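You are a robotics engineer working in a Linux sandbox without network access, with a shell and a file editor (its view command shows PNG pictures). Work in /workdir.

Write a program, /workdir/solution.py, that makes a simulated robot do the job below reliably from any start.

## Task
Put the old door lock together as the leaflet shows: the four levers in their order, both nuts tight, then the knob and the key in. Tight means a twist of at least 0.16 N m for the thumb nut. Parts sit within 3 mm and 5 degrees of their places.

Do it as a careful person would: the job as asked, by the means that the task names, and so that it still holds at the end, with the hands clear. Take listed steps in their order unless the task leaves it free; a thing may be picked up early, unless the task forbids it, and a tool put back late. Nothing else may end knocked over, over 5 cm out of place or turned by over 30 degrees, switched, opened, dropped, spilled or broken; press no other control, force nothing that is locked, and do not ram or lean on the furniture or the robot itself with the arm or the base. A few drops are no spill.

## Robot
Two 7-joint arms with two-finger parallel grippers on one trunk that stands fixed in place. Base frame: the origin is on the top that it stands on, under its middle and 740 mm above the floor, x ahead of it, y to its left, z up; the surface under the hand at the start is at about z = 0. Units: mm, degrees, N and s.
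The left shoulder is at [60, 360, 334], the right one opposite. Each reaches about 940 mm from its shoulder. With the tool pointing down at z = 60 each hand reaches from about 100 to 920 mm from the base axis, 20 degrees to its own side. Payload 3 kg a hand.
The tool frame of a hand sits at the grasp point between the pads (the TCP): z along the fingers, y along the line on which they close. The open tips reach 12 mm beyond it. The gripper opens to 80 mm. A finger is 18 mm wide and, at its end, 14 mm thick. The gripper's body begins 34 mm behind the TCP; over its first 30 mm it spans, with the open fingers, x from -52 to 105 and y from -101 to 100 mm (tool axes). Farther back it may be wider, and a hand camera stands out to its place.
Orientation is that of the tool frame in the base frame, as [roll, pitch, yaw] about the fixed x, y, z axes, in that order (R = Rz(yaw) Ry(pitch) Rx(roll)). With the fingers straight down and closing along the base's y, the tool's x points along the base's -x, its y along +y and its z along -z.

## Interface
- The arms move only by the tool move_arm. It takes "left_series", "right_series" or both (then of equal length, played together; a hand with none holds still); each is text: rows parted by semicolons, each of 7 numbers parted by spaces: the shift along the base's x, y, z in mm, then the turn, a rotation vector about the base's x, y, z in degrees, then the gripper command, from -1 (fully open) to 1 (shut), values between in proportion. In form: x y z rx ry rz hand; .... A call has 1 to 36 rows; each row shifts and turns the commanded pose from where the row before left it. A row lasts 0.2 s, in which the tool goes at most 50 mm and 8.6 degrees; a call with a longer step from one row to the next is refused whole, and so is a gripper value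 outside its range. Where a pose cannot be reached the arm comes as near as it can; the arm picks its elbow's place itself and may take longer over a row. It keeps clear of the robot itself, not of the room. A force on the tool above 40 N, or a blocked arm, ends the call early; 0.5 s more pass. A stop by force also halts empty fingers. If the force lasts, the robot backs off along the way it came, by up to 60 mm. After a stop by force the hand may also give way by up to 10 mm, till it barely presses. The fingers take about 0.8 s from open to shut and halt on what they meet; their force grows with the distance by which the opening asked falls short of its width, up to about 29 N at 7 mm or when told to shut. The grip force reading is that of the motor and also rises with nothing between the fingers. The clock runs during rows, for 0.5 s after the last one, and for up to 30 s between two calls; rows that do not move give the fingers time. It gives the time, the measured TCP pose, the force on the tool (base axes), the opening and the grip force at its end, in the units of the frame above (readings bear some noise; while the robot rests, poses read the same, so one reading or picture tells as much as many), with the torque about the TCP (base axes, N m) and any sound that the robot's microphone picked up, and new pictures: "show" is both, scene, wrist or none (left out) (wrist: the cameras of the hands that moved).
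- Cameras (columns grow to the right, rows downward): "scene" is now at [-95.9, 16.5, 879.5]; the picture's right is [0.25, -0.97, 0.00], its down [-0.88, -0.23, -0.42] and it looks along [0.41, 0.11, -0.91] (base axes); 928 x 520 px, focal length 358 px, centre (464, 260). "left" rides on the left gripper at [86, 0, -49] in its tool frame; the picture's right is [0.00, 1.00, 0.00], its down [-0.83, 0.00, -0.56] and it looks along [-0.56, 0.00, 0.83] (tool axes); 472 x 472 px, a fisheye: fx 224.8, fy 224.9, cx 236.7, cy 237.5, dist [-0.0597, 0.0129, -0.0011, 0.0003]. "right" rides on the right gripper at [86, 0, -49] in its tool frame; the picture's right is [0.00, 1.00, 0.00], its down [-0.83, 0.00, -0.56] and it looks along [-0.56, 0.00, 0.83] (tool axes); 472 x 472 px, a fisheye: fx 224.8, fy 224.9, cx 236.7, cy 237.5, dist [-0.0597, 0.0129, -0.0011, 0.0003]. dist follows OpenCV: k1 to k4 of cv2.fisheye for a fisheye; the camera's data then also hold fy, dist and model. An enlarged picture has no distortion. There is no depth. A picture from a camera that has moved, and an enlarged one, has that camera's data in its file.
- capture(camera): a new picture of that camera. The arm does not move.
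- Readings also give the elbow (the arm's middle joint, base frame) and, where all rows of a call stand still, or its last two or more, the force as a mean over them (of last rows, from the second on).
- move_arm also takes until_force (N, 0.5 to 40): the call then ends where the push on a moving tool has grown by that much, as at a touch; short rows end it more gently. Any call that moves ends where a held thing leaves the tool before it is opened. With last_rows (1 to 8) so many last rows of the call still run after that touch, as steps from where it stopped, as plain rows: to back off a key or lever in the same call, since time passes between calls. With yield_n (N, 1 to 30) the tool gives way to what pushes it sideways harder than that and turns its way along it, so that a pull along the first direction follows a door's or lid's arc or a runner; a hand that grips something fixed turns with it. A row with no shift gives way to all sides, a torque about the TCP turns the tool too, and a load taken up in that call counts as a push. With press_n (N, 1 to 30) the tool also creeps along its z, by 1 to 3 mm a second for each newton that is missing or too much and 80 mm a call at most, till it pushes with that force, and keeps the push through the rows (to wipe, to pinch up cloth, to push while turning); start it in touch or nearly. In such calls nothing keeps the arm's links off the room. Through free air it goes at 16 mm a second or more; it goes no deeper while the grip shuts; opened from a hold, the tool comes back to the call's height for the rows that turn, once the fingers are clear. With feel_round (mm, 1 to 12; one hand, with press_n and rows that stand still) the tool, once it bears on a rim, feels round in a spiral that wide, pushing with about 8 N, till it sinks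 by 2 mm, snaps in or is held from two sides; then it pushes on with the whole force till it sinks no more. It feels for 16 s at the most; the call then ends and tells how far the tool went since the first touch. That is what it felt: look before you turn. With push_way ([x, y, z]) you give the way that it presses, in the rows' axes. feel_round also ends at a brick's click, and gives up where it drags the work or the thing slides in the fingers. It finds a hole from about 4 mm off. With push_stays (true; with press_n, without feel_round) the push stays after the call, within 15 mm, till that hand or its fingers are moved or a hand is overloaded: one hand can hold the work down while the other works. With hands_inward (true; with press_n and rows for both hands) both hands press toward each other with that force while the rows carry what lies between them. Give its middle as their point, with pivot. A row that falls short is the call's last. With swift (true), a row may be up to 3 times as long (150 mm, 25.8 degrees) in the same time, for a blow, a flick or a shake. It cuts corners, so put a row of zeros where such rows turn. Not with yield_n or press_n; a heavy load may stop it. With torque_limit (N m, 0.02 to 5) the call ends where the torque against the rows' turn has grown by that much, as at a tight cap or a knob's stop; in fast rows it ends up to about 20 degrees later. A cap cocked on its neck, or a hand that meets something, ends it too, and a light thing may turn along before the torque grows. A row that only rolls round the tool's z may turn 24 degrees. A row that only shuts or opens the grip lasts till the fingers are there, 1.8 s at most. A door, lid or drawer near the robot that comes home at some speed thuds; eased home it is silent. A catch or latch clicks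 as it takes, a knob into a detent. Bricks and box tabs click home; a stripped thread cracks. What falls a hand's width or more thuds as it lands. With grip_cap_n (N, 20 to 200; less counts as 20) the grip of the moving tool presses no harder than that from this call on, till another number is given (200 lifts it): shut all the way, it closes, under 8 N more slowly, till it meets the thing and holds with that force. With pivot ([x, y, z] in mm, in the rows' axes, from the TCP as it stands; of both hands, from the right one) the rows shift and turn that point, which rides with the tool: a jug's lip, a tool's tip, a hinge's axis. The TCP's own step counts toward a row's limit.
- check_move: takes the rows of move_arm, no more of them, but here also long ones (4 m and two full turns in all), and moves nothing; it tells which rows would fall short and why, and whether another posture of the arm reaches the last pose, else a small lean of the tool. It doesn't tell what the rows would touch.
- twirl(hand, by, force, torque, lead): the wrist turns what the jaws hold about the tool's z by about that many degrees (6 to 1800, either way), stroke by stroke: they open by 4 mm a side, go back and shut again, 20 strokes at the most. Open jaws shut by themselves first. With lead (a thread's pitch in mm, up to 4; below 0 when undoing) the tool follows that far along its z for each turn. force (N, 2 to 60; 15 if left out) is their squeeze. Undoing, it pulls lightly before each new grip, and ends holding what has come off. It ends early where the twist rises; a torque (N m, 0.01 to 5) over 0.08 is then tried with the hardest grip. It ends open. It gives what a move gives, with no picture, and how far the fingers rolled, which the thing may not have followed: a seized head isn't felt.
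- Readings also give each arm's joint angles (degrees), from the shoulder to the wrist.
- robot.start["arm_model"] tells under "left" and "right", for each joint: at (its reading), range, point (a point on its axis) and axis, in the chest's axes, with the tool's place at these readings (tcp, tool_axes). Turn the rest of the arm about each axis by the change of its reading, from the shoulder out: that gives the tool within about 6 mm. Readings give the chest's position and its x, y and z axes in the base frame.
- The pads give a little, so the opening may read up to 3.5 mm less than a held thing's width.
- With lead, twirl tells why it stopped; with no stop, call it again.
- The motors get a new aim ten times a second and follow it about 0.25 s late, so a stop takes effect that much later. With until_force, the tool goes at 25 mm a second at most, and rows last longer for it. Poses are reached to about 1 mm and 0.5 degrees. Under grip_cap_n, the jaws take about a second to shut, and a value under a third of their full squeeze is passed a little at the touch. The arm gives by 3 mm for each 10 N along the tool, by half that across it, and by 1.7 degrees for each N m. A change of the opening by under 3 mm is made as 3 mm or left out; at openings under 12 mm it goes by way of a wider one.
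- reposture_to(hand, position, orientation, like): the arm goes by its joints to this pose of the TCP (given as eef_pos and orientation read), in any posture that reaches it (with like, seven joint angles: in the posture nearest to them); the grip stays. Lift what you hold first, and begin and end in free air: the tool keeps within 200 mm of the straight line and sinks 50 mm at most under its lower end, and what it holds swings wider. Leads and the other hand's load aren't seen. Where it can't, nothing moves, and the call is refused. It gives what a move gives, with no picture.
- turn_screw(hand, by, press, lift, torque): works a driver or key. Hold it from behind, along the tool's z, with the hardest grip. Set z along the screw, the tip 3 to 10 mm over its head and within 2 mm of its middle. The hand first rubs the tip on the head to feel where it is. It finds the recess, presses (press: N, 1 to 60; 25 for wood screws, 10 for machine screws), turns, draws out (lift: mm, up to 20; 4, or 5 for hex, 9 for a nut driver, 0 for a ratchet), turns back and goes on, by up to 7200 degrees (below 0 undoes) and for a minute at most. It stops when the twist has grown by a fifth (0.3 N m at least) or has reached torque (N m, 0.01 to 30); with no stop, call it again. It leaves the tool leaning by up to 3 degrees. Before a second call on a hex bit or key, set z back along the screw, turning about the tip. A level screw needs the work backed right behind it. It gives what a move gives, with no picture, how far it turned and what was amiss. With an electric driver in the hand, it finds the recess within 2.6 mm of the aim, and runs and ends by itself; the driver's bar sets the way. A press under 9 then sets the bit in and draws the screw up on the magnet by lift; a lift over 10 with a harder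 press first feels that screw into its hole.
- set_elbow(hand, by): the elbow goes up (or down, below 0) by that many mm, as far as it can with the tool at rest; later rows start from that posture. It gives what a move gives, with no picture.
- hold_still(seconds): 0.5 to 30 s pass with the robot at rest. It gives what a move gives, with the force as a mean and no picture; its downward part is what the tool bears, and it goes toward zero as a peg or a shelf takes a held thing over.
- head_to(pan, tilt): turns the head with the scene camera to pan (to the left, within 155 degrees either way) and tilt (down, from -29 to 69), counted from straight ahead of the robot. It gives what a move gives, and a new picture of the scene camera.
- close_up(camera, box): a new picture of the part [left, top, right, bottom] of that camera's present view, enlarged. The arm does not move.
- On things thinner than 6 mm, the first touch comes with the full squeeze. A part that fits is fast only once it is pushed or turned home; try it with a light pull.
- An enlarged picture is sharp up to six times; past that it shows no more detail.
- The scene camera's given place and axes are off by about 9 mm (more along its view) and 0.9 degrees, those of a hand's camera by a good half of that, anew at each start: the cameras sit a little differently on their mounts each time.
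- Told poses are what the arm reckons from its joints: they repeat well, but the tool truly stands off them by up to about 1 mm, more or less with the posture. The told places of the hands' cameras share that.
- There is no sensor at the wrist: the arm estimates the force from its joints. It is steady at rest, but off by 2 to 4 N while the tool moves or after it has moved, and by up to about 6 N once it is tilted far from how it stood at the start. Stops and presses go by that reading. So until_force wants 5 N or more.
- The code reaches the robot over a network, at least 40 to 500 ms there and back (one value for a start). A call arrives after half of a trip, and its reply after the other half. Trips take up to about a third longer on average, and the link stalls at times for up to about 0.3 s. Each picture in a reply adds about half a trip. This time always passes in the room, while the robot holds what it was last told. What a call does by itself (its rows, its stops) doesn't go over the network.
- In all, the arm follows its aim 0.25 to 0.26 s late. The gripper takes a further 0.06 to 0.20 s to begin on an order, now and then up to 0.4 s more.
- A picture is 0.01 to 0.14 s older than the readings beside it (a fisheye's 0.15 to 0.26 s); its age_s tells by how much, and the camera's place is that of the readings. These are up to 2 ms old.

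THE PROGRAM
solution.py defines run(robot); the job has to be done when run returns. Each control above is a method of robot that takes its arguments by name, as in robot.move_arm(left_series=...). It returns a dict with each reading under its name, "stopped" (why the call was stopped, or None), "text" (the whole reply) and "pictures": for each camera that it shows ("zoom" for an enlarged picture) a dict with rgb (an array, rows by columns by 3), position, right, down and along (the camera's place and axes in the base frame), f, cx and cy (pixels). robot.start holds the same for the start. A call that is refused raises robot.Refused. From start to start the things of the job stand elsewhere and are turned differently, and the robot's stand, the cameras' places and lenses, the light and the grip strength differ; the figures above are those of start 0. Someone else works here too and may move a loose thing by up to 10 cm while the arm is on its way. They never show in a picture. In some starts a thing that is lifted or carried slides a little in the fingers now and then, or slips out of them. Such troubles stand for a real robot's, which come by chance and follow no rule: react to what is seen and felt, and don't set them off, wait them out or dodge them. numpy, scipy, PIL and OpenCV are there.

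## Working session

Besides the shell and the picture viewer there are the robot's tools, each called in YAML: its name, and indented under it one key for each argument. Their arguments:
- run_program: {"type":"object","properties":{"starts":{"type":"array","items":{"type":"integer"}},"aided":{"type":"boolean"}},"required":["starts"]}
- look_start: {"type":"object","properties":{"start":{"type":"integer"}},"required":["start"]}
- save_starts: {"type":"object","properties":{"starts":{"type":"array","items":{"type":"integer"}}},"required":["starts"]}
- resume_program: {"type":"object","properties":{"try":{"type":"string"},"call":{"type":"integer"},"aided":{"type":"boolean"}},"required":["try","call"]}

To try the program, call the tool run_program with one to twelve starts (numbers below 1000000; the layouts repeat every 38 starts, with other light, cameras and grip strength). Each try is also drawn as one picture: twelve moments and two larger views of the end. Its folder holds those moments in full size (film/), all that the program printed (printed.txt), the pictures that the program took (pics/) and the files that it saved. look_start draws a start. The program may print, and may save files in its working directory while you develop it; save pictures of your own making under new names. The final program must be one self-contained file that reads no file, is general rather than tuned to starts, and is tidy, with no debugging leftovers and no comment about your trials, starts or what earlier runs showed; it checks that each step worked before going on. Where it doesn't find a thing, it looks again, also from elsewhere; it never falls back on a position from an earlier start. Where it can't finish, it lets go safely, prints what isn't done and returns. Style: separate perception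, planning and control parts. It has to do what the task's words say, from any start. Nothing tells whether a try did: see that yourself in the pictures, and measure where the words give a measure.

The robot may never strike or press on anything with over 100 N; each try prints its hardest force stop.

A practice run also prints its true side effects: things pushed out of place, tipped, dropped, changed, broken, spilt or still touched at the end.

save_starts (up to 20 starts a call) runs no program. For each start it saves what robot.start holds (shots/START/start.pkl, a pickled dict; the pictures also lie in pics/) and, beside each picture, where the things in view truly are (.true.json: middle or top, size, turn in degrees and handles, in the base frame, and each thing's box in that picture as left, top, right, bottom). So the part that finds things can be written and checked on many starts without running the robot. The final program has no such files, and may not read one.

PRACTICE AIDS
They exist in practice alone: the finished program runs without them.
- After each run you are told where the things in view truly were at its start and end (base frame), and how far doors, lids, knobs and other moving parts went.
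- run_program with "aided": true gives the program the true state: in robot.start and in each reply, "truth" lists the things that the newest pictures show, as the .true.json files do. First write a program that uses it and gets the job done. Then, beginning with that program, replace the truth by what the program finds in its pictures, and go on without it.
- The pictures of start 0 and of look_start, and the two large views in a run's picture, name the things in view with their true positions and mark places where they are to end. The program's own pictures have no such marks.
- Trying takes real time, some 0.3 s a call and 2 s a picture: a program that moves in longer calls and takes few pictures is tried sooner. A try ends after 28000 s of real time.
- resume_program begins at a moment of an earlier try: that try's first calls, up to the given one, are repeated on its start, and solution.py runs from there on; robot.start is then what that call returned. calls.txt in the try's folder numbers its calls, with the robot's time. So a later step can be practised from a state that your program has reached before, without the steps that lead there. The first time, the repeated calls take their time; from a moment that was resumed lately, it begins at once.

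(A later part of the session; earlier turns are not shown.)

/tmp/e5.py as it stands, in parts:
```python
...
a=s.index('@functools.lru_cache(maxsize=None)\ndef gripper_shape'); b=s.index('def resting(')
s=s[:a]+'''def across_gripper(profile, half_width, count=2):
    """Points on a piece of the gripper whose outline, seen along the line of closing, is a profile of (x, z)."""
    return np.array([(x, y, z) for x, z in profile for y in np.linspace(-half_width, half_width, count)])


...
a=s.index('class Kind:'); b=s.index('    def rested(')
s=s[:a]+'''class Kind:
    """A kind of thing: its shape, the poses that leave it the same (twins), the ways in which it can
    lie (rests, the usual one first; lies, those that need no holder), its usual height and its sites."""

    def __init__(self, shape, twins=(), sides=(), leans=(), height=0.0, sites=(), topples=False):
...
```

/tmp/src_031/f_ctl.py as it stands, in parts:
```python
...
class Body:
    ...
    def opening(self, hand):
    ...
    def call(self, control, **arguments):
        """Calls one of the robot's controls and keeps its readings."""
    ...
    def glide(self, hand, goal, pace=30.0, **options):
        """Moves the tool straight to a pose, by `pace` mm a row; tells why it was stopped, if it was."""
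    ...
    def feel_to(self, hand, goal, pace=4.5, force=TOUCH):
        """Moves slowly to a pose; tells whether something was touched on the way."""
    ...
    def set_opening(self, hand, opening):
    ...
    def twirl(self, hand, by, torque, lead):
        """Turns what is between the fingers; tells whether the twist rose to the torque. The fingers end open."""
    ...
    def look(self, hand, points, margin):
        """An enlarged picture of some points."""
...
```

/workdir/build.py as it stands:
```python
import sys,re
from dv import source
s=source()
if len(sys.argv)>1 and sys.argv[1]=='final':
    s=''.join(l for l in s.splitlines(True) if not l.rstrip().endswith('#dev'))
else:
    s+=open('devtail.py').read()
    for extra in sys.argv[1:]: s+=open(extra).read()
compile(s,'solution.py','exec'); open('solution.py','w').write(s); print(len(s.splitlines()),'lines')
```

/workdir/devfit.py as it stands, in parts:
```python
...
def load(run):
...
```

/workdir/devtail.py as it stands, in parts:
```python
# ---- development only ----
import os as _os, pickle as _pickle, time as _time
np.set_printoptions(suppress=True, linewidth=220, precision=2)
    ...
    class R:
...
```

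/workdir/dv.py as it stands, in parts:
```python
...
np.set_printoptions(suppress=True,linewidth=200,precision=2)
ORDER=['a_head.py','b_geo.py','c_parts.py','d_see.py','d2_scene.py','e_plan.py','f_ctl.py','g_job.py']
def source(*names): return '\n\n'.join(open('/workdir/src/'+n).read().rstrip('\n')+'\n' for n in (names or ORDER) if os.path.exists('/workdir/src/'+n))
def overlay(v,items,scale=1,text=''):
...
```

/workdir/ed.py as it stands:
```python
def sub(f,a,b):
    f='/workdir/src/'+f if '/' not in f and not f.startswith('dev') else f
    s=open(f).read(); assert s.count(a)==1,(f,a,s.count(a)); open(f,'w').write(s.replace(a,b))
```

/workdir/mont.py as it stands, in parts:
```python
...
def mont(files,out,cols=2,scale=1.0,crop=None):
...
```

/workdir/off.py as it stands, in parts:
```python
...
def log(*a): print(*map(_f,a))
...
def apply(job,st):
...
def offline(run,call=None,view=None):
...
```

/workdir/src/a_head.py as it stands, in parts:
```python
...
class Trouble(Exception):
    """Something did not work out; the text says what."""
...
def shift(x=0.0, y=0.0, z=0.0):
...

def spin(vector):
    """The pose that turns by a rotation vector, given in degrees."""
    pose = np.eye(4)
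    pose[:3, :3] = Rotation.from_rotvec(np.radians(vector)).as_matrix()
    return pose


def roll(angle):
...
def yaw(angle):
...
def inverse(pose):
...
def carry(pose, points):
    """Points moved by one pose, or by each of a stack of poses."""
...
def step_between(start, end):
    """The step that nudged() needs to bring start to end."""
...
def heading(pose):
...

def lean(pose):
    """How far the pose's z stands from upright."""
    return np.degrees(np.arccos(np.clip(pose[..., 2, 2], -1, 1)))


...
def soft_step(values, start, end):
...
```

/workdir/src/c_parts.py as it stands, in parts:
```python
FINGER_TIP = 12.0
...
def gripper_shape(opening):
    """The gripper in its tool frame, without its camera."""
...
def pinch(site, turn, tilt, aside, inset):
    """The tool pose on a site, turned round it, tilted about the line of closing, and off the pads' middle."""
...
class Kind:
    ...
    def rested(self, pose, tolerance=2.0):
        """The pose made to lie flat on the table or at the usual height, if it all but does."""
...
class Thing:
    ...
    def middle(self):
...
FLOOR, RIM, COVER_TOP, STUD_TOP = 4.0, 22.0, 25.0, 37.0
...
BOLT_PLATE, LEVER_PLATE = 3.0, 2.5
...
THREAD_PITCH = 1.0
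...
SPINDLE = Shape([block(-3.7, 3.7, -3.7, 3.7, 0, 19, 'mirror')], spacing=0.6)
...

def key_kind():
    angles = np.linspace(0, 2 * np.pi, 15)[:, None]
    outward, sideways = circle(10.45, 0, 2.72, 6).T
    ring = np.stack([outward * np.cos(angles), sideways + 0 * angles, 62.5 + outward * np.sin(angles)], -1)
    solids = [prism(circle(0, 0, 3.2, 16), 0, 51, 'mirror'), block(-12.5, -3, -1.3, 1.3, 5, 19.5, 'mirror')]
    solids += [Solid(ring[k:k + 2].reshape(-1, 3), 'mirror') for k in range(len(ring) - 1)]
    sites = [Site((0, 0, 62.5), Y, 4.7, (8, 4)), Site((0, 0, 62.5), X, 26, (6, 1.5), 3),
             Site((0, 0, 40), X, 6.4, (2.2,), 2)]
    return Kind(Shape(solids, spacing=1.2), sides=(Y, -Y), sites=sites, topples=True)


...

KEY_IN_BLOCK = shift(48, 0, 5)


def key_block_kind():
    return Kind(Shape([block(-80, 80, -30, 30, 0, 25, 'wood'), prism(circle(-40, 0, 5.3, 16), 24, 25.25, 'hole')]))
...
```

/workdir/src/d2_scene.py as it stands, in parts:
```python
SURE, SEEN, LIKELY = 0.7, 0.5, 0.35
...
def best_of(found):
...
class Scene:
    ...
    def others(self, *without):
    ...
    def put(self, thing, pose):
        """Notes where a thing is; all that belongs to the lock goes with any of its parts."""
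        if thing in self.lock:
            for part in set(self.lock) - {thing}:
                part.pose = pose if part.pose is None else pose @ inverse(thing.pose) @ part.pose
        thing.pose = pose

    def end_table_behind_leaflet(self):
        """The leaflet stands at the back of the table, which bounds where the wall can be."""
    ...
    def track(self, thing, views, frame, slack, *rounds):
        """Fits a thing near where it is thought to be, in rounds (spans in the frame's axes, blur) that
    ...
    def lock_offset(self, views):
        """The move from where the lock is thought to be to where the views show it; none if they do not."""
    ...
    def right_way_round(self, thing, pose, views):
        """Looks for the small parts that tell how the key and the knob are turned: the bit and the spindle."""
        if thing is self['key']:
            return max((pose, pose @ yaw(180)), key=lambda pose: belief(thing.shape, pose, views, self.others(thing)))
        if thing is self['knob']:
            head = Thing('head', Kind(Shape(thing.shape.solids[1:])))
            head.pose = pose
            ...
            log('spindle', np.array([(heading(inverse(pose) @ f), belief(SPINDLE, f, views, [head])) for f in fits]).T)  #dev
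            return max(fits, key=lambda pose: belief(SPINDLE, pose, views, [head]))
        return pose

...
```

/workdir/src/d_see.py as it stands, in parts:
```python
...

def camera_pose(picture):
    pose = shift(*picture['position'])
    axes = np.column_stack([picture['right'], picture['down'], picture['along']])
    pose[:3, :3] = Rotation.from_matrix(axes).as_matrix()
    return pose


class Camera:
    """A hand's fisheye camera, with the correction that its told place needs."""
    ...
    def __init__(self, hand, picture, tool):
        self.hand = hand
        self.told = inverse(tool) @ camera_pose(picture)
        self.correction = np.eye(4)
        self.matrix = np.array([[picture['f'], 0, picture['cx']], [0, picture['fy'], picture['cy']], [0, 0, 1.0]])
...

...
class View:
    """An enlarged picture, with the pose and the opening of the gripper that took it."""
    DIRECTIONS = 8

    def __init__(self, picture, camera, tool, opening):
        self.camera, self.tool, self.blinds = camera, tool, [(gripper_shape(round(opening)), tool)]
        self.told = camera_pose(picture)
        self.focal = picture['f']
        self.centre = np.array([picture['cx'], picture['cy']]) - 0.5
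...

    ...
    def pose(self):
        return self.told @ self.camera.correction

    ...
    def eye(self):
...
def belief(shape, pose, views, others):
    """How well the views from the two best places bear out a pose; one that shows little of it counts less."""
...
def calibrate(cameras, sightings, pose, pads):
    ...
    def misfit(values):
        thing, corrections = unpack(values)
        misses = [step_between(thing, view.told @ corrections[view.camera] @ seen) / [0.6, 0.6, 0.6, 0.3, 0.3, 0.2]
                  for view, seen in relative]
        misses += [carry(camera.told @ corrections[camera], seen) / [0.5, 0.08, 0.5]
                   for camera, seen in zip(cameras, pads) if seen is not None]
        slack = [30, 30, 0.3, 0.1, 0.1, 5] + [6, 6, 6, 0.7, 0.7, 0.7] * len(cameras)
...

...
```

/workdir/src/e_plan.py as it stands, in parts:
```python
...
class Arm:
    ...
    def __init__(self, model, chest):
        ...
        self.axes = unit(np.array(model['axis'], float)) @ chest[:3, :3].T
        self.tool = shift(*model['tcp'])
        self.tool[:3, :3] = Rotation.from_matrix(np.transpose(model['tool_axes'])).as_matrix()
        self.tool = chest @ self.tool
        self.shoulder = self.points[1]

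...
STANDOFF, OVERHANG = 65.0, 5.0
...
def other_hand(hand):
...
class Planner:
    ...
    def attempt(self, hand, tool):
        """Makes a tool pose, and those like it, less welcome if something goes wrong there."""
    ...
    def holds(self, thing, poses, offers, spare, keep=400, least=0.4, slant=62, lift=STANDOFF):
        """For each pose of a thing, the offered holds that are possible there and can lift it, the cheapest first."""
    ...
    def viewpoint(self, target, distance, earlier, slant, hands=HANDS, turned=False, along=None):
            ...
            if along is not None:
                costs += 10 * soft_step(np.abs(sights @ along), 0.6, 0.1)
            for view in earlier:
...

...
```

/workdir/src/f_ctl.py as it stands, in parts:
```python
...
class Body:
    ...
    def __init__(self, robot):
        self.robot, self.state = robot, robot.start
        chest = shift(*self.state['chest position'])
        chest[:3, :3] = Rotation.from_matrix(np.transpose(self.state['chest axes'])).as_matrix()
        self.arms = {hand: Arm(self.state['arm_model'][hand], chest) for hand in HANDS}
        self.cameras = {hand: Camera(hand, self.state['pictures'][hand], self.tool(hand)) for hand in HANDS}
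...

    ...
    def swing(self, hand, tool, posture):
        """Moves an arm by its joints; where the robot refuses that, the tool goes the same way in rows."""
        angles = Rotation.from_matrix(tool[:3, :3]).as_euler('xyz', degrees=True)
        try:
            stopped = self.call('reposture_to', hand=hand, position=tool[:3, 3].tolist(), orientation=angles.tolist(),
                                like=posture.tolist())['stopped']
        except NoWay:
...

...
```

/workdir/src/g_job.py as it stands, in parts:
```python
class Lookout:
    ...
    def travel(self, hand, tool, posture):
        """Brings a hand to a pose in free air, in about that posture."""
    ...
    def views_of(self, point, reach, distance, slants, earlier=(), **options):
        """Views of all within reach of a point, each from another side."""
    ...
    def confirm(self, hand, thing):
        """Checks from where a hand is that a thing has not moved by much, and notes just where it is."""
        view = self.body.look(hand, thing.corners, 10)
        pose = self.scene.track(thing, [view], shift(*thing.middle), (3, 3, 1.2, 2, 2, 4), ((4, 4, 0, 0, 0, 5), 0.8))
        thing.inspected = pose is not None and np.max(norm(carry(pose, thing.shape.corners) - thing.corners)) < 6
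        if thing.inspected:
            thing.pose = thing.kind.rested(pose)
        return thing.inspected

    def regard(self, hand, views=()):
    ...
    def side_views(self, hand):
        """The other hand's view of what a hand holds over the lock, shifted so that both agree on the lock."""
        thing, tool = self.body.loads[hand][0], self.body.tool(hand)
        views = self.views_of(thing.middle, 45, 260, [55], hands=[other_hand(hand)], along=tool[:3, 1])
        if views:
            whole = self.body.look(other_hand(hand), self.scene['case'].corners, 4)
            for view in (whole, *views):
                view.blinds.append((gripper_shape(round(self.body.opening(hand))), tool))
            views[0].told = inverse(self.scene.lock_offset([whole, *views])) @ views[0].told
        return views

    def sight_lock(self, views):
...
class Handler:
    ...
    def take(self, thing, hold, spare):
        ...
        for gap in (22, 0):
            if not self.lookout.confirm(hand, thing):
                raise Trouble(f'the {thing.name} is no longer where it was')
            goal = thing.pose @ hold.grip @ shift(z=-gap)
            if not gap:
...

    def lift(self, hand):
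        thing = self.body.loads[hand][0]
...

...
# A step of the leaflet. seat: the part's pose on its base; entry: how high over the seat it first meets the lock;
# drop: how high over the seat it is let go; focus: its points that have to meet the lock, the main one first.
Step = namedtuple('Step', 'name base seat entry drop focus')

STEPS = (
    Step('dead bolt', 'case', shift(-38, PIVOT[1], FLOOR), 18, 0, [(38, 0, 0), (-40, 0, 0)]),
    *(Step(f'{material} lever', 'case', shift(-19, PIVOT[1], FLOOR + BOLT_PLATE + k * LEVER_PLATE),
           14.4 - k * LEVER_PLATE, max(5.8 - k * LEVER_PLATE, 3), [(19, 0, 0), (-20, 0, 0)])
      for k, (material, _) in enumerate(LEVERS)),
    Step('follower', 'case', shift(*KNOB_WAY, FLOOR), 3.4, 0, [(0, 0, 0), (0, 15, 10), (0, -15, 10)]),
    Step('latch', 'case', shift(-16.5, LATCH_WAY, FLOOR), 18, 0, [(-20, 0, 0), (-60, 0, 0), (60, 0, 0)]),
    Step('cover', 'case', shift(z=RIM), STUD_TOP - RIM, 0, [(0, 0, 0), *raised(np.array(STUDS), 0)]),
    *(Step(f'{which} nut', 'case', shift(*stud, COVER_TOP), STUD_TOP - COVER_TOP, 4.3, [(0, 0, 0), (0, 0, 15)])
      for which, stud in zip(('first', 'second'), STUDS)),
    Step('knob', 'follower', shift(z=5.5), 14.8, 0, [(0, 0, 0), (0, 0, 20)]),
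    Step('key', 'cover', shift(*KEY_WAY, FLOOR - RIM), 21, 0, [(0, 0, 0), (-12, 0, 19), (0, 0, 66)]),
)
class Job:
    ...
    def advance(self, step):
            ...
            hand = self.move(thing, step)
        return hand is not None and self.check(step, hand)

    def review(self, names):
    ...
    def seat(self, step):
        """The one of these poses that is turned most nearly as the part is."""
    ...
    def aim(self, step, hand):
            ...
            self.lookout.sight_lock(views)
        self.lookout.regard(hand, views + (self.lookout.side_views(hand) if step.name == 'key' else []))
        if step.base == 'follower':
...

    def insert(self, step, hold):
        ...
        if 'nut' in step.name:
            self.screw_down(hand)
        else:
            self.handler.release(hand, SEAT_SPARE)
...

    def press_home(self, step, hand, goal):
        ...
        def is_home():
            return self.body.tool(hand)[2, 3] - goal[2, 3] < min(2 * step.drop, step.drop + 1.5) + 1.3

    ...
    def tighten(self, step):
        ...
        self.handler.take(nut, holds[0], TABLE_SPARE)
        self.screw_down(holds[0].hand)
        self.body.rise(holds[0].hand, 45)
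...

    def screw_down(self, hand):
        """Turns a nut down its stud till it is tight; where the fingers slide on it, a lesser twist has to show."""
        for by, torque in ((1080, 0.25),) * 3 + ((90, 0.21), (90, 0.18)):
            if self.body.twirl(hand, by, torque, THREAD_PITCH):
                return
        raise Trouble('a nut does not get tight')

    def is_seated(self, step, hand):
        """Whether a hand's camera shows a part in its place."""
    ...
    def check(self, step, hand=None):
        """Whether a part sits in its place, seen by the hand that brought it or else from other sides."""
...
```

```bash
cd /workdir; cat > /tmp/e3.py <<'EOF'
from ed import sub
# the camera's place follows from the tool's
sub('d_see.py', """def camera_pose(picture):
    pose = shift(*picture['position'])
    axes = np.column_stack([picture['right'], picture['down'], picture['along']])
    pose[:3, :3] = Rotation.from_matrix(axes).as_matrix()
    return pose


""", "")
sub('d_see.py', """        self.told = inverse(tool) @ camera_pose(picture)
""", """        self.told = inverse(tool) @ posed(picture['position'], [picture[axis] for axis in ('right', 'down', 'along')])
""")
sub('a_head.py', """def spin(vector):""", """def posed(origin, axes):
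    pose = shift(*origin)
    pose[:3, :3] = Rotation.from_matrix(np.transpose(axes)).as_matrix()
    return pose


def spin(vector):""")
sub('f_ctl.py', """        chest = shift(*self.state['chest position'])
        chest[:3, :3] = Rotation.from_matrix(np.transpose(self.state['chest axes'])).as_matrix()
""", """        chest = posed(self.state['chest position'], self.state['chest axes'])
""")
sub('e_plan.py', """        self.tool = shift(*model['tcp'])
        self.tool[:3, :3] = Rotation.from_matrix(np.transpose(model['tool_axes'])).as_matrix()
        self.tool = chest @ self.tool
""", """        self.tool = chest @ posed(model['tcp'], model['tool_axes'])
""")
sub('d_see.py', """    \"\"\"An enlarged picture, with the pose and the opening of the gripper that took it.\"\"\"""",
"""    \"\"\"An enlarged picture, with the pose and the opening of the gripper that took it.

    The camera's place is reckoned from the tool's, which is told more exactly.\"\"\"""")
sub('d_see.py', """        self.told = camera_pose(picture)
        self.focal""", """        self.focal""")
sub('d_see.py', "return self.told @ self.camera.correction", "return self.tool @ self.camera.mount")
sub('d_see.py', """        misses = [step_between(thing, view.told @ corrections[view.camera] @ seen) / [0.6, 0.6, 0.6, 0.3, 0.3, 0.2]
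                  for view, seen in relative]
        misses += [carry(camera.told @ corrections[camera], seen) / [0.5, 0.08, 0.5]
                   for camera, seen in zip(cameras, pads) if seen is not None]""",
"""        mounts = {camera: camera.told @ correction for camera, correction in corrections.items()}
        misses = [step_between(thing, view.tool @ mounts[view.camera] @ seen) / [0.3, 0.3, 0.4, 0.15, 0.2, 0.12]
                  for view, seen in relative]
        misses += [carry(mounts[camera], seen) / [0.3, 0.08, 0.3]
                   for camera, seen in zip(cameras, pads) if seen is not None]""")
# key: stands in its block
sub('c_parts.py', "sides=(Y, -Y), sites=sites, topples=True)", "sides=(Y, -Y), height=KEY_IN_BLOCK[2, 3], sites=sites, topples=True)")
sub('c_parts.py', """KEY_IN_BLOCK = shift(48, 0, 5)


""", "")
sub('c_parts.py', """def key_kind():""", """KEY_IN_BLOCK = shift(48, 0, 5)


def key_kind():""")
sub('g_job.py', """        pose = self.scene.track(thing, [view], shift(*thing.middle), (3, 3, 1.2, 2, 2, 4), ((4, 4, 0, 0, 0, 5), 0.8))
""", """        height, tilt = (0.02, 0.02) if thing.kind.rested(thing.pose) is not thing.pose else (0.5, 1.0)
        pose = self.scene.track(thing, [view], shift(*thing.middle), (3, 3, height, tilt, tilt, 4),
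                                ((4, 4, 0, 0, 0, 5), 0.8))
""")
sub('g_job.py', """            thing.pose = thing.kind.rested(pose)
        return thing.inspected
""", """            thing.pose = pose
        return thing.inspected
""")
sub('g_job.py', """        \"\"\"The other hand's view of what a hand holds over the lock, shifted so that both agree on the lock.\"\"\"
        thing, tool = self.body.loads[hand][0], self.body.tool(hand)
        views = self.views_of(thing.middle, 45, 260, [55], hands=[other_hand(hand)], along=tool[:3, 1])
        if views:
            whole = self.body.look(other_hand(hand), self.scene['case'].corners, 4)
            for view in (whole, *views):
                view.blinds.append((gripper_shape(round(self.body.opening(hand))), tool))
            views[0].told = inverse(self.scene.lock_offset([whole, *views])) @ views[0].told
        return views
""", """        \"\"\"The other hand's view of a held key or knob, whose lower end the holding hand sees badly.\"\"\"
        thing, tool = self.body.loads[hand][0], self.body.tool(hand)
        views = self.views_of(thing.middle, 45, 260, [55], hands=[other_hand(hand)],
                              along=thing.pose[:3, 1] if thing is self.scene['key'] else None)
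        for view in views:
            view.blinds.append((gripper_shape(round(self.body.opening(hand))), tool))
        return views
""")
sub('g_job.py', "(self.lookout.side_views(hand) if step.name == 'key' else [])", "(self.lookout.side_views(hand) if step.name in ('knob', 'key') else [])")
sub('e_plan.py', "costs += 10 * soft_step(np.abs(sights @ along), 0.6, 0.1)", "costs += np.where(np.abs(sights @ along) > 0.5, 6 * (1 - np.abs(sights @ along)), np.inf)")
sub('d2_scene.py', """            return max(fits, key=lambda pose: belief(SPINDLE, pose, views, [head]))
""", """            return best_of([(LIKELY, pose)] + [(belief(SPINDLE, fitted, views, [head]), fitted) for fitted in fits])[1]
""")
sub('g_job.py', """            if not self.lookout.confirm(hand, thing):
                raise Trouble(f'the {thing.name} is no longer where it was')
""", """            with self.planner.attempt(hand, self.body.tool(hand)):
                if not self.lookout.confirm(hand, thing):
                    raise Trouble(f'the {thing.name} is no longer where it was')
""")
# steps
sub('g_job.py', """# drop: how high over the seat it is let go; focus: its points that have to meet the lock, the main one first.
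Step = namedtuple('Step', 'name base seat entry drop focus')
""", """# drop: how high over the seat it is let go; home: under which height it can no longer rest on anything else;
# focus: its points that have to meet the lock, the main one first.
Step = namedtuple('Step', 'name base seat entry drop home focus')
""")
sub('g_job.py', "FLOOR), 18, 0, [(38, 0, 0)", "FLOOR), 18, 0, 4, [(38, 0, 0)")
sub('g_job.py', """           14.4 - k * LEVER_PLATE, max(5.8 - k * LEVER_PLATE, 3), [(19, 0, 0), (-20, 0, 0)])""",
"""           14.4 - k * LEVER_PLATE, max(5.8 - k * LEVER_PLATE, 3), max(9 - k * LEVER_PLATE, 4.8),
           [(19, 0, 0), (-20, 0, 0)])""")
sub('g_job.py', "FLOOR), 3.4, 0, [", "FLOOR), 3.4, 0, 1.7, [")
sub('g_job.py', "FLOOR), 18, 0, [(-20", "FLOOR), 18, 0, 3, [(-20")
sub('g_job.py', "STUD_TOP - RIM, 0, [", "STUD_TOP - RIM, 0, 1.6, [")
sub('g_job.py', "STUD_TOP - COVER_TOP, 4.3, [", "STUD_TOP - COVER_TOP, 4.3, 7.3, [")
sub('g_job.py', "shift(z=5.5), 14.8, 0, [", "shift(z=5.5), 14.8, 0, 7, [")
sub('g_job.py', "FLOOR - RIM), 21, 0, [", "FLOOR - RIM), 21, 0, 3.2, [")
sub('g_job.py', "< min(2 * step.drop, step.drop + 1.5) + 1.3", "< step.home")
# nuts
sub('g_job.py', """            self.screw_down(hand)
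        else:""", """            self.screw_down(step, hand)
        else:""")
sub('g_job.py', "self.screw_down(holds[0].hand)", "self.screw_down(step, holds[0].hand)")
sub('g_job.py', """    def screw_down(self, hand):
        \"\"\"Turns a nut down its stud till it is tight; where the fingers slide on it, a lesser twist has to show.\"\"\"
        for by, torque in ((1080, 0.25),) * 3 + ((90, 0.21), (90, 0.18)):
            if self.body.twirl(hand, by, torque, THREAD_PITCH):
                return
        raise Trouble('a nut does not get tight')
""", """    def screw_down(self, step, hand):
        \"\"\"Turns a nut down its stud till it is tight; where the fingers slide on it, a lesser twist has to show.\"\"\"
        for by, torque in ((720, 0.25),) * 5 + ((90, 0.21), (90, 0.18)):
            if self.body.twirl(hand, by, torque, THREAD_PITCH):
                return
            deep = shift(*carry(self.seat(step), (FINGER_TIP + 4) * Z)) @ yaw(heading(self.body.tool(hand))) @ roll(180)
            self.body.feel_to(hand, deep, 2)
        raise Trouble(f'the {step.name} does not get tight')
""")
# key: stand it upright
sub('g_job.py', """        return hand is not None and self.check(step, hand)
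""", """        if hand and thing.name == 'key' and not self.check(step):
            self.straighten(step)
        return hand is not None and self.check(step, hand)
""")
sub('g_job.py', """    def is_seated(self, step, hand):""", """    def straighten(self, step):
        \"\"\"Stands a key upright that leans in the keyhole, by pinching its ring both ways.\"\"\"
        key = self.scene[step.name]
        key.pose = self.seat(step)
        for across in (Y, X, Y):
            offers = [offer for offer in self.planner.offers(key)
                      if offer.grip[2, 3] > 60 and abs(offer.grip[:3, 1] @ across) > 0.9]
            for hold in self.planner.holds(key, key.pose[None], offers, 9, slant=20)[0][:1]:
                self.handler.pinch(key.pose @ hold.grip, hold, 9)

    def is_seated(self, step, hand):""")
sub('g_job.py', """    def lift(self, hand):""", """    def pinch(self, tool, hold, spare):
        \"\"\"Shuts and opens the fingers at a tool pose, which brings what is between them to their middle.\"\"\"
        self.lookout.travel(hold.hand, tool @ shift(z=-STANDOFF), hold.posture)
        self.body.set_opening(hold.hand, hold.width + 2 * spare)
        if not self.body.feel_to(hold.hand, tool):
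            self.body.set_opening(hold.hand, 0)
            self.body.set_opening(hold.hand, hold.width + 2 * spare)
        self.body.glide(hold.hand, tool @ shift(z=-STANDOFF), 15)

    def lift(self, hand):""")
sub('f_ctl.py', """        angles = Rotation.from_matrix(tool[:3, :3]).as_euler('xyz', degrees=True)
        try:
            stopped = self.call('reposture_to', hand=hand, position=tool[:3, 3].tolist(), orientation=angles.tolist(),
""", """        try:
            stopped = self.call('reposture_to', hand=hand, position=tool[:3, 3].tolist(), orientation=angles_of(tool),
""")
sub('a_head.py', """def lean(pose):""", """def angles_of(pose):
    \"\"\"Roll, pitch and yaw about the fixed axes.\"\"\"
    rest = yaw(-heading(pose)) @ pose
    return np.degrees([np.arctan2(-rest[1, 2], rest[1, 1]), np.arctan2(-rest[2, 0], rest[0, 0]),
                       np.radians(heading(pose))]).tolist()


def lean(pose):""")
EOF
PYTHONPATH=. python3 /tmp/e3.py; sed -i "s/^import os as _os, pickle as _pickle, time as _time/import os as _os, pickle as _pickle, time as _time, warnings as _w\n_w.filterwarnings('ignore', 'Gimbal')/" devtail.py; python3 build.py; python3 - <<'EOF'
import solution as s, numpy as np
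from scipy.spatial.transform import Rotation as R
for r in list(R.random(300))+[R.from_euler('xyz',[30,90,10],degrees=True),R.from_euler('xyz',[30,-90,10],degrees=True)]:
    p=np.eye(4); p[:3,:3]=r.as_matrix(); q=R.from_euler('xyz',s.angles_of(p),degrees=True).as_matrix(); assert np.allclose(q,p[:3,:3],atol=1e-6)
print('ok')
EOF
grep -n "told" src/*.py sv.py | cut -c1-140
```

```text
2400 lines
ok
src/d_see.py:6:    """A hand's fisheye camera, with the correction that its told place needs."""
src/d_see.py:11:        self.told = inverse(tool) @ posed(picture['position'], [picture[axis] for axis in ('right', 'down', 'along')])
src/d_see.py:18:        return self.told @ self.correction
src/d_see.py:61:    The camera's place is reckoned from the tool's, which is told more exactly."""
src/d_see.py:462:        mounts = {camera: camera.told @ correction for camera, correction in corrections.items()}
```

```bash
cd /workdir; cat > /tmp/e4.py <<'EOF'
from ed import sub
sub('g_job.py', """        if hand and thing.name == 'key' and not self.check(step):
            self.straighten(step)
        return hand is not None and self.check(step, hand)
""", """        if hand is None:
            return False
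        return self.check(step, hand) or (thing.name == 'key' and self.straighten(step))
""")
sub('g_job.py', """by pinching its ring both ways.\"\"\"""", """by pinching its ring both ways; tells whether it sits.\"\"\"""")
sub('g_job.py', """                self.handler.pinch(key.pose @ hold.grip, hold, 9)
""", """                self.handler.pinch(key.pose @ hold.grip, hold, 9)
        return self.check(step)
""")
EOF
PYTHONPATH=. python3 /tmp/e4.py; cat > sv.py <<'EOF'
# sv.py run 0-5,9 cols scale [plain | names,…]: overlays of the scene as known just after each view
from off import *
job=offline(sys.argv[1]); S=job.scene; run=job.dir
def after(k):
    f='%s/v/%03d.after'%(run,k)
    return pickle.load(open(f if os.path.exists(f) else sorted(glob.glob(run+'/state_*'))[-1],'rb'))
ks=[k for r in sys.argv[2].split(',') for k in range(int(r.split('-')[0]),int(r.split('-')[-1])+1)]
ims=[]; sc=float(sys.argv[4]); only=sys.argv[5].split(',') if len(sys.argv)>5 else None
for k in ks:
    apply(job,after(k)); v=view(job,k)
    ims.append(overlay(v,[(t.shape,t.pose) for t in S.others(S['robot'],S['jig']) if only is None or t.name in only],sc))
mont(ims,'/tmp/a.png',int(sys.argv[3]),1)
EOF
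cat > sm.sh <<'EOF'
#!/bin/bash
# sm.sh RUN: troubles of every start of a run
for d in $(ls -d runs/$1_start* | sort -V); do echo "--- $d $(tail -1 $d/log.txt | cut -c1-30)"; grep -E 'TROUBLE|SLIP|Traceback|Error|in the way|\] felt|then (table|hand)' $d/log.txt | grep -v 'SLIP' | sed -E 's/ v([0-9]+) [0-9]+s\]/ v\1]/; s/ +/ /g; s/(then \w+).*/\1/; s/TROUBLE/!/' | cut -c1-${2:-90} | tr '\n' ';' | cut -c1-${3:-900}; echo; done
EOF
chmod +x sm.sh; python3 build.py
```

```text
2401 lines
```

run_program:
  starts: [0,2,3,5,6,22,19,21]
  aided: true

```text
start 0: the program ran to its end; ended at 1525 s after 604 calls; force stops 0; side effects: none; picture: runs/038_start0/film.png
truly, at the start (base frame, mm): dead bolt middle [518.0, 392.0, 8.0], turned 159.0 degrees; brass lock lever middle [336.0, 479.0, 16.0], turned 9.0 degrees; steel lock lever middle [352.0, 380.0, 16.0], turned 9.0 degrees; copper lock lever middle [328.0, 528.0, 16.0], turned 9.0 degrees; black lock lever middle [344.0, 430.0, 16.0], turned 9.0 degrees; latch bolt middle [248.0, 545.0, 6.0], turned -116.0 degrees; brass follower middle [223.0, 393.0, 11.0], turned 26.0 degrees; lock cover middle [192.0, -171.0, 9.0], turned -48.0 degrees; white door knob middle [226.0, -354.0, 33.0], turned -177.0 degrees; iron door key middle [385.0, -166.0, 43.0], turned -89.0 degrees; thumb nut middle [452.0, -236.0, 8.0], turned 122.0 degrees; thumb nut middle [540.0, -185.0, 8.0], turned 87.0 degrees; leaflet middle [585.0, 114.0, 133.0], turned -93.0 degrees; lock case middle [350.0, 100.0, 30.0], turned -90.0 degrees; knob block middle [384.0, -117.0, 13.0], turned -89.0 degrees; lock parts board middle [350.0, 405.0, 8.0], turned -81.0 degrees
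truly, at the end (base frame, mm): dead bolt middle [329.0, 139.0, 24.0], turned -91.0 degrees; brass lock lever middle [329.0, 119.0, 20.0], turned -91.0 degrees; steel lock lever middle [329.0, 119.0, 23.0], turned -90.0 degrees; copper lock lever middle [328.0, 120.0, 25.0], turned -90.0 degrees; black lock lever middle [329.0, 120.0, 28.0], turned -91.0 degrees; latch bolt middle [375.0, 114.0, 22.0], turned -90.0 degrees; brass follower middle [350.0, 60.0, 27.0], turned 90.0 degrees; lock cover middle [351.0, 100.0, 43.0], turned -90.0 degrees; white door knob middle [350.0, 60.0, 53.0], turned 90.0 degrees; iron door key middle [356.0, 128.0, 54.0], turned -91.0 degrees; thumb nut middle [356.0, 158.0, 45.0], turned -4.0 degrees; thumb nut middle [316.0, 45.0, 45.0], turned 152.0 degrees

start 2: the program ran to its end; ended at 1445 s after 565 calls; force stops 0; side effects: none; picture: runs/038_start2/film.png
truly, at the start (base frame, mm): dead bolt middle [468.0, 405.0, 8.0], turned 165.0 degrees; brass lock lever middle [283.0, 397.0, 16.0], turned 11.0 degrees; steel lock lever middle [302.0, 299.0, 16.0], turned 11.0 degrees; copper lock lever middle [274.0, 446.0, 16.0], turned 11.0 degrees; black lock lever middle [293.0, 348.0, 16.0], turned 11.0 degrees; latch bolt middle [214.0, 479.0, 17.0], turned -56.0 degrees; brass follower middle [243.0, 85.0, 11.0], turned 65.0 degrees; lock cover middle [78.0, -182.0, 9.0], turned -172.0 degrees; white door knob middle [442.0, -266.0, 33.0], turned -15.0 degrees; iron door key middle [340.0, -238.0, 43.0], turned -76.0 degrees; thumb nut middle [207.0, -173.0, 8.0], turned -50.0 degrees; thumb nut middle [159.0, 56.0, 8.0], turned 14.0 degrees; leaflet middle [614.0, 82.0, 133.0], turned -99.0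 degrees; lock case middle [350.0, 50.0, 30.0], turned -90.0 degrees; lock parts board middle [299.0, 324.0, 8.0], turned -79.0 degrees; knob block middle [329.0, -191.0, 13.0], turned -76.0 degrees
truly, at the end (base frame, mm): dead bolt middle [327.0, 87.0, 24.0], turned -90.0 degrees; brass lock lever middle [327.0, 68.0, 20.0], turned -89.0 degrees; steel lock lever middle [327.0, 68.0, 23.0], turned -88.0 degrees; copper lock lever middle [327.0, 68.0, 25.0], turned -89.0 degrees; black lock lever middle [327.0, 68.0, 28.0], turned -90.0 degrees; latch bolt middle [374.0, 67.0, 22.0], turned -89.0 degrees; brass follower middle [350.0, 9.0, 27.0], turned 88.0 degrees; lock cover middle [350.0, 50.0, 43.0], turned -90.0 degrees; white door knob middle [351.0, 9.0, 53.0], turned 178.0 degrees; iron door key middle [354.0, 77.0, 55.0], turned -90.0 degrees; thumb nut middle [355.0, 107.0, 45.0], turned 63.0 degrees; thumb nut middle [316.0, -7.0, 45.0], turned 126.0 degrees

start 3: the program ran to its end; ended at 1230 s after 520 calls; force stops 0; side effects: none; picture: runs/038_start3/film.png
truly, at the start (base frame, mm): dead bolt middle [304.0, 68.0, 25.0], turned -164.0 degrees; brass lock lever middle [319.0, 189.0, 16.0], turned 9.0 degrees; steel lock lever middle [336.0, 91.0, 16.0], turned 9.0 degrees; copper lock lever middle [311.0, 239.0, 16.0], turned 9.0 degrees; black lock lever middle [328.0, 140.0, 16.0], turned 9.0 degrees; latch bolt middle [230.0, 185.0, 14.0], turned -44.0 degrees; brass follower middle [486.0, -110.0, 11.0], turned 41.0 degrees; lock cover middle [127.0, -533.0, 9.0], turned 79.0 degrees; white door knob middle [203.0, -221.0, 33.0], turned -42.0 degrees; iron door key middle [330.0, -540.0, 43.0],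 turned -109.0 degrees; thumb nut middle [432.0, -646.0, 8.0], turned 8.0 degrees; thumb nut middle [516.0, -444.0, 8.0], turned 97.0 degrees; knob block middle [346.0, -494.0, 13.0], turned -109.0 degrees; leaflet middle [636.0, -193.0, 133.0], turned -90.0 degrees; lock parts board middle [334.0, 116.0, 8.0], turned -81.0 degrees; lock case middle [350.0, -200.0, 30.0], turned -90.0 degrees
truly, at the end (base frame, mm): dead bolt middle [327.0, -162.0, 24.0], turned -89.0 degrees; brass lock lever middle [327.0, -180.0, 20.0], turned -89.0 degrees; steel lock lever middle [327.0, -180.0, 23.0], turned -89.0 degrees; copper lock lever middle [327.0, -180.0, 25.0], turned -89.0 degrees; black lock lever middle [327.0, -181.0, 28.0], turned -91.0 degrees; latch bolt middle [531.0, 181.0, 11.0], turned -90.0 degrees; brass follower middle [349.0, -240.0, 27.0], turned -90.0 degrees; lock cover middle [127.0, -533.0, 9.0], turned 79.0 degrees; white door knob middle [203.0, -221.0, 33.0], turned -42.0 degrees; iron door key middle [330.0, -540.0, 43.0], turned -109.0 degrees; thumb nut middle [432.0, -646.0, 8.0], turned 8.0 degrees; thumb nut middle [516.0, -444.0, 8.0], turned 97.0 degrees
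Stopped, because the latch does not come to its place (the latch is no longer where it was). Not done: latch, cover, first nut, second nut, knob, key.

start 5: the simulator could not run this start; take another

start 6: the simulator could not run this start; take another

start 22: the program ran to its end; ended at 1142 s after 517 calls; force stops 0; side effects: none; picture: runs/038_start22/film.png
truly, at the start (base frame, mm): dead bolt middle [180.0, 62.0, 8.0], turned 129.0 degrees; brass lock lever middle [343.0, 304.0, 16.0], turned -6.0 degrees; steel lock lever middle [332.0, 204.0, 16.0], turned -6.0 degrees; copper lock lever middle [348.0, 353.0, 16.0], turned -6.0 degrees; black lock lever middle [338.0, 254.0, 16.0], turned -6.0 degrees; latch bolt middle [286.0, 188.0, 17.0], turned 111.0 degrees; brass follower middle [447.0, -253.0, 11.0], turned 123.0 degrees; lock cover middle [261.0, -379.0, 9.0], turned -12.0 degrees; white door knob middle [181.0, -73.0, 33.0], turned -136.0 degrees; iron door key middle [447.0, -441.0, 43.0], turned -72.0 degrees; thumb nut middle [428.0, -518.0, 8.0], turned 97.0 degrees; thumb nut middle [297.0, -254.0, 8.0], turned 147.0 degrees; knob block middle [433.0, -394.0, 13.0], turned -72.0 degrees; leaflet middle [613.0, -72.0, 133.0], turned -93.0 degrees; lock case middle [350.0, -100.0, 30.0], turned -90.0 degrees; lock parts board middle [337.0, 229.0, 8.0], turned -96.0 degrees
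truly, at the end (base frame, mm): dead bolt middle [327.0, -61.0, 24.0], turned -90.0 degrees; brass lock lever middle [327.0, -81.0, 20.0], turned -90.0 degrees; steel lock lever middle [327.0, -81.0, 23.0], turned -90.0 degrees; copper lock lever middle [327.0, -81.0, 25.0], turned -90.0 degrees; black lock lever middle [327.0, -80.0, 28.0], turned -90.0 degrees; latch bolt middle [286.0, 188.0, 17.0], turned 111.0 degrees; brass follower middle [451.0, 79.0, 9.0], turned -55.0 degrees; lock cover middle [261.0, -379.0, 9.0], turned -12.0 degrees; white door knob middle [181.0, -73.0, 33.0], turned -136.0 degrees; iron door key middle [447.0, -441.0, 43.0], turned -72.0 degrees; thumb nut middle [428.0, -518.0, 8.0], turned 97.0 degrees; thumb nut middle [297.0, -254.0, 8.0], turned 147.0 degrees
Stopped, because the follower does not come to its place (the follower slipped out of the fingers). Not done: follower, latch, cover, first nut, second nut, knob, key.

start 19: the simulator could not run this start; take another

start 21: the program ran to its end; ended at 1785 s after 650 calls; force stops 0; side effects: none; picture: runs/038_start21/film.png
truly, at the start (base frame, mm): dead bolt middle [201.0, 3.0, 10.0], turned -78.0 degrees; brass lock lever middle [386.0, 260.0, 16.0], turned 7.0 degrees; steel lock lever middle [398.0, 161.0, 16.0], turned 7.0 degrees; copper lock lever middle [381.0, 309.0, 16.0], turned 8.0 degrees; black lock lever middle [392.0, 211.0, 16.0], turned 6.0 degrees; latch bolt middle [376.0, 266.0, 24.0], turned -66.0 degrees; brass follower middle [332.0, 390.0, 11.0], turned -100.0 degrees; lock cover middle [160.0, -103.0, 9.0], turned -107.0 degrees; white door knob middle [361.0, -216.0, 33.0], turned 9.0 degrees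; iron door key middle [440.0, -402.0, 43.0], turned -73.0 degrees; thumb nut middle [210.0, -232.0, 8.0], turned 94.0 degrees; thumb nut middle [331.0, -348.0, 8.0], turned -130.0 degrees; leaflet middle [617.0, -23.0, 133.0], turned -85.0 degrees; lock case middle [350.0, -100.0, 30.0], turned -90.0 degrees; lock parts board middle [397.0, 186.0, 8.0], turned -83.0 degrees; knob block middle [426.0, -355.0, 13.0], turned -73.0 degrees
truly, at the end (base frame, mm): dead bolt middle [327.0, -62.0, 24.0], turned -90.0 degrees; brass lock lever middle [327.0, -81.0, 20.0], turned -89.0 degrees; steel lock lever middle [327.0, -80.0, 23.0], turned -90.0 degrees; copper lock lever middle [328.0, -80.0, 25.0], turned -90.0 degrees; black lock lever middle [328.0, -81.0, 28.0], turned -90.0 degrees; latch bolt middle [374.0, -83.0, 22.0], turned -90.0 degrees; brass follower middle [349.0, -140.0, 27.0], turned -91.0 degrees; lock cover middle [349.0, -100.0, 43.0], turned -90.0 degrees; white door knob middle [349.0, -140.0, 53.0], turned 0.0 degrees; iron door key middle [354.0, -73.0, 54.0], turned -90.0 degrees; thumb nut middle [355.0, -41.0, 45.0], turned -142.0 degrees; thumb nut middle [315.0, -155.0, 45.0], turned -169.0 degrees
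```

```bash
cd /workdir; free -m | head -2; df -h . | tail -1; ls runs | grep 038; ./sm.sh 038; for s in 5 6 19; do ls runs/038_start$s 2>/dev/null | head -5; done
```

```text
               total        used        free      shared  buff/cache   available
Mem:            3984         366        3306          13         549        3618
/dev/vda        252G  4.8G   77G   6% /
038_start0
038_start19
038_start2
038_start21
038_start22
038_start3
038_start5
038_start6
--- runs/038_start0 [604 v198 3592s] ===== end
[271 v99] felt [ 0.91 1.65 1.25 -0.73 -0.06 0.17] [0.9, -0.6, 2.3];[316 v113] then table;[321 v115] ! the latch slipped out of the fingers;[480 v167] felt [ 2.1 0.33 16.84 0.48 0.16 0.38] [-6.0, 1.1, 6.6];[487 v169] felt [ 1.69 0.21 16.1 0.47 0.18 0.99] [-5.6, 2.1, 6.1];[497 v171] felt [ 2.17 1. 16.12 0.12 0.31 1.5 ] [-5.9, 0.9, 5.9];[508 v173] felt [ 0.97 -2.25 16.56 0.21 0.17 1.26] [-3.7, 3.1, 8.0];[516 v175] felt [ 1.39 1.08 16.14 0.15 0.07 1.33] [-3.7, 2.0, 6.3];[517 v175] ! the knob does not go in;[560 v187] felt [-2.29 -1.83 2. 0.07 0.21 -0.09] [-0.7, -0.6, 1.6];

--- runs/038_start2 [562 v191 3314s] ===== end
[168 v63] felt [ 0.73 0.65 0.33 -0.64 0.01 0.24] [3.8, 0.8, 0.9];[225 v83] in the way latch;[230 v84] ! the latch is no longer where it was;[235 v86] in the way latch;[249 v91] then table;[279 v102] felt [ 1.98 -0.36 2.3 -0.07 0.33 0.3 ] [1.3, -1.0, 0.8];

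--- runs/038_start3 [520 v178 2409s] ===== end
[180 v72] felt [1. 0.14 3.71 0.33 0.14 0.16] [0.7, -1.1, 0.3];[267 v101] felt [-0.08 0.9 1.71 -0.59 -0.3 -0.83] [0.7, 0.2, 1.5];[312 v115] then table;[338 v122] then hand;[344 v124] ! the latch is no longer where it was;[368 v131] then table;[389 v138] then table;[410 v145] then table;[431 v152] then hand;[435 v154] ! the latch is no longer where it was;[458 v161] then table;[479 v168] then table;[502 v174] ! the latch is no longer where it was;[516 v178] ! the latch is no longer where it was;

--- runs/038_start5 [124 v50 404s] candidate black

--- runs/038_start6 [111 v48 415s] candidate follo

--- runs/038_start19 [107 v48 467s] flat? 0.68 0.72

--- runs/038_start21 [650 v229 3455s] ===== end
[197 v89] in the way latch;[209 v92] then table;[249 v103] felt [ 0.23 0.82 4.44 0.3 -1.41 1.36] [-6.0, 4.1, 8.7];[278 v112] felt [-0.37 1.01 2.67 -0.34 0.22 -0.15] [0.5, 0.6, 2.1];[298 v119] then table;[536 v197] felt [-0.54 -0.12 5.47 0.2 0.12 0.2 ] [0.4, -0.1, 1.4];

--- runs/038_start22 [515 v167 2288s] ===== end
[173 v72] felt [-0.36 1.77 7.2 -0.15 0.34 -0.23] [0.8, -0.6, 2.0];[277 v103] ! the follower slipped out of the fingers;[298 v110] then table;[322 v117] then table;[324 v117] ! the follower slipped out of the fingers;[347 v124] then table;[373 v131] then table;[403 v137] ! the follower slipped out of the fingers;[423 v144] then table;[450 v151] then table;[478 v158] then table;[479 v158] ! the follower slipped out of the fingers;[502 v165] then table;

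log.txt
pics
printed.txt
replies.txt
solution.py
log.txt
pics
printed.txt
replies.txt
solution.py
log.txt
pics
printed.txt
replies.txt
solution.py
```

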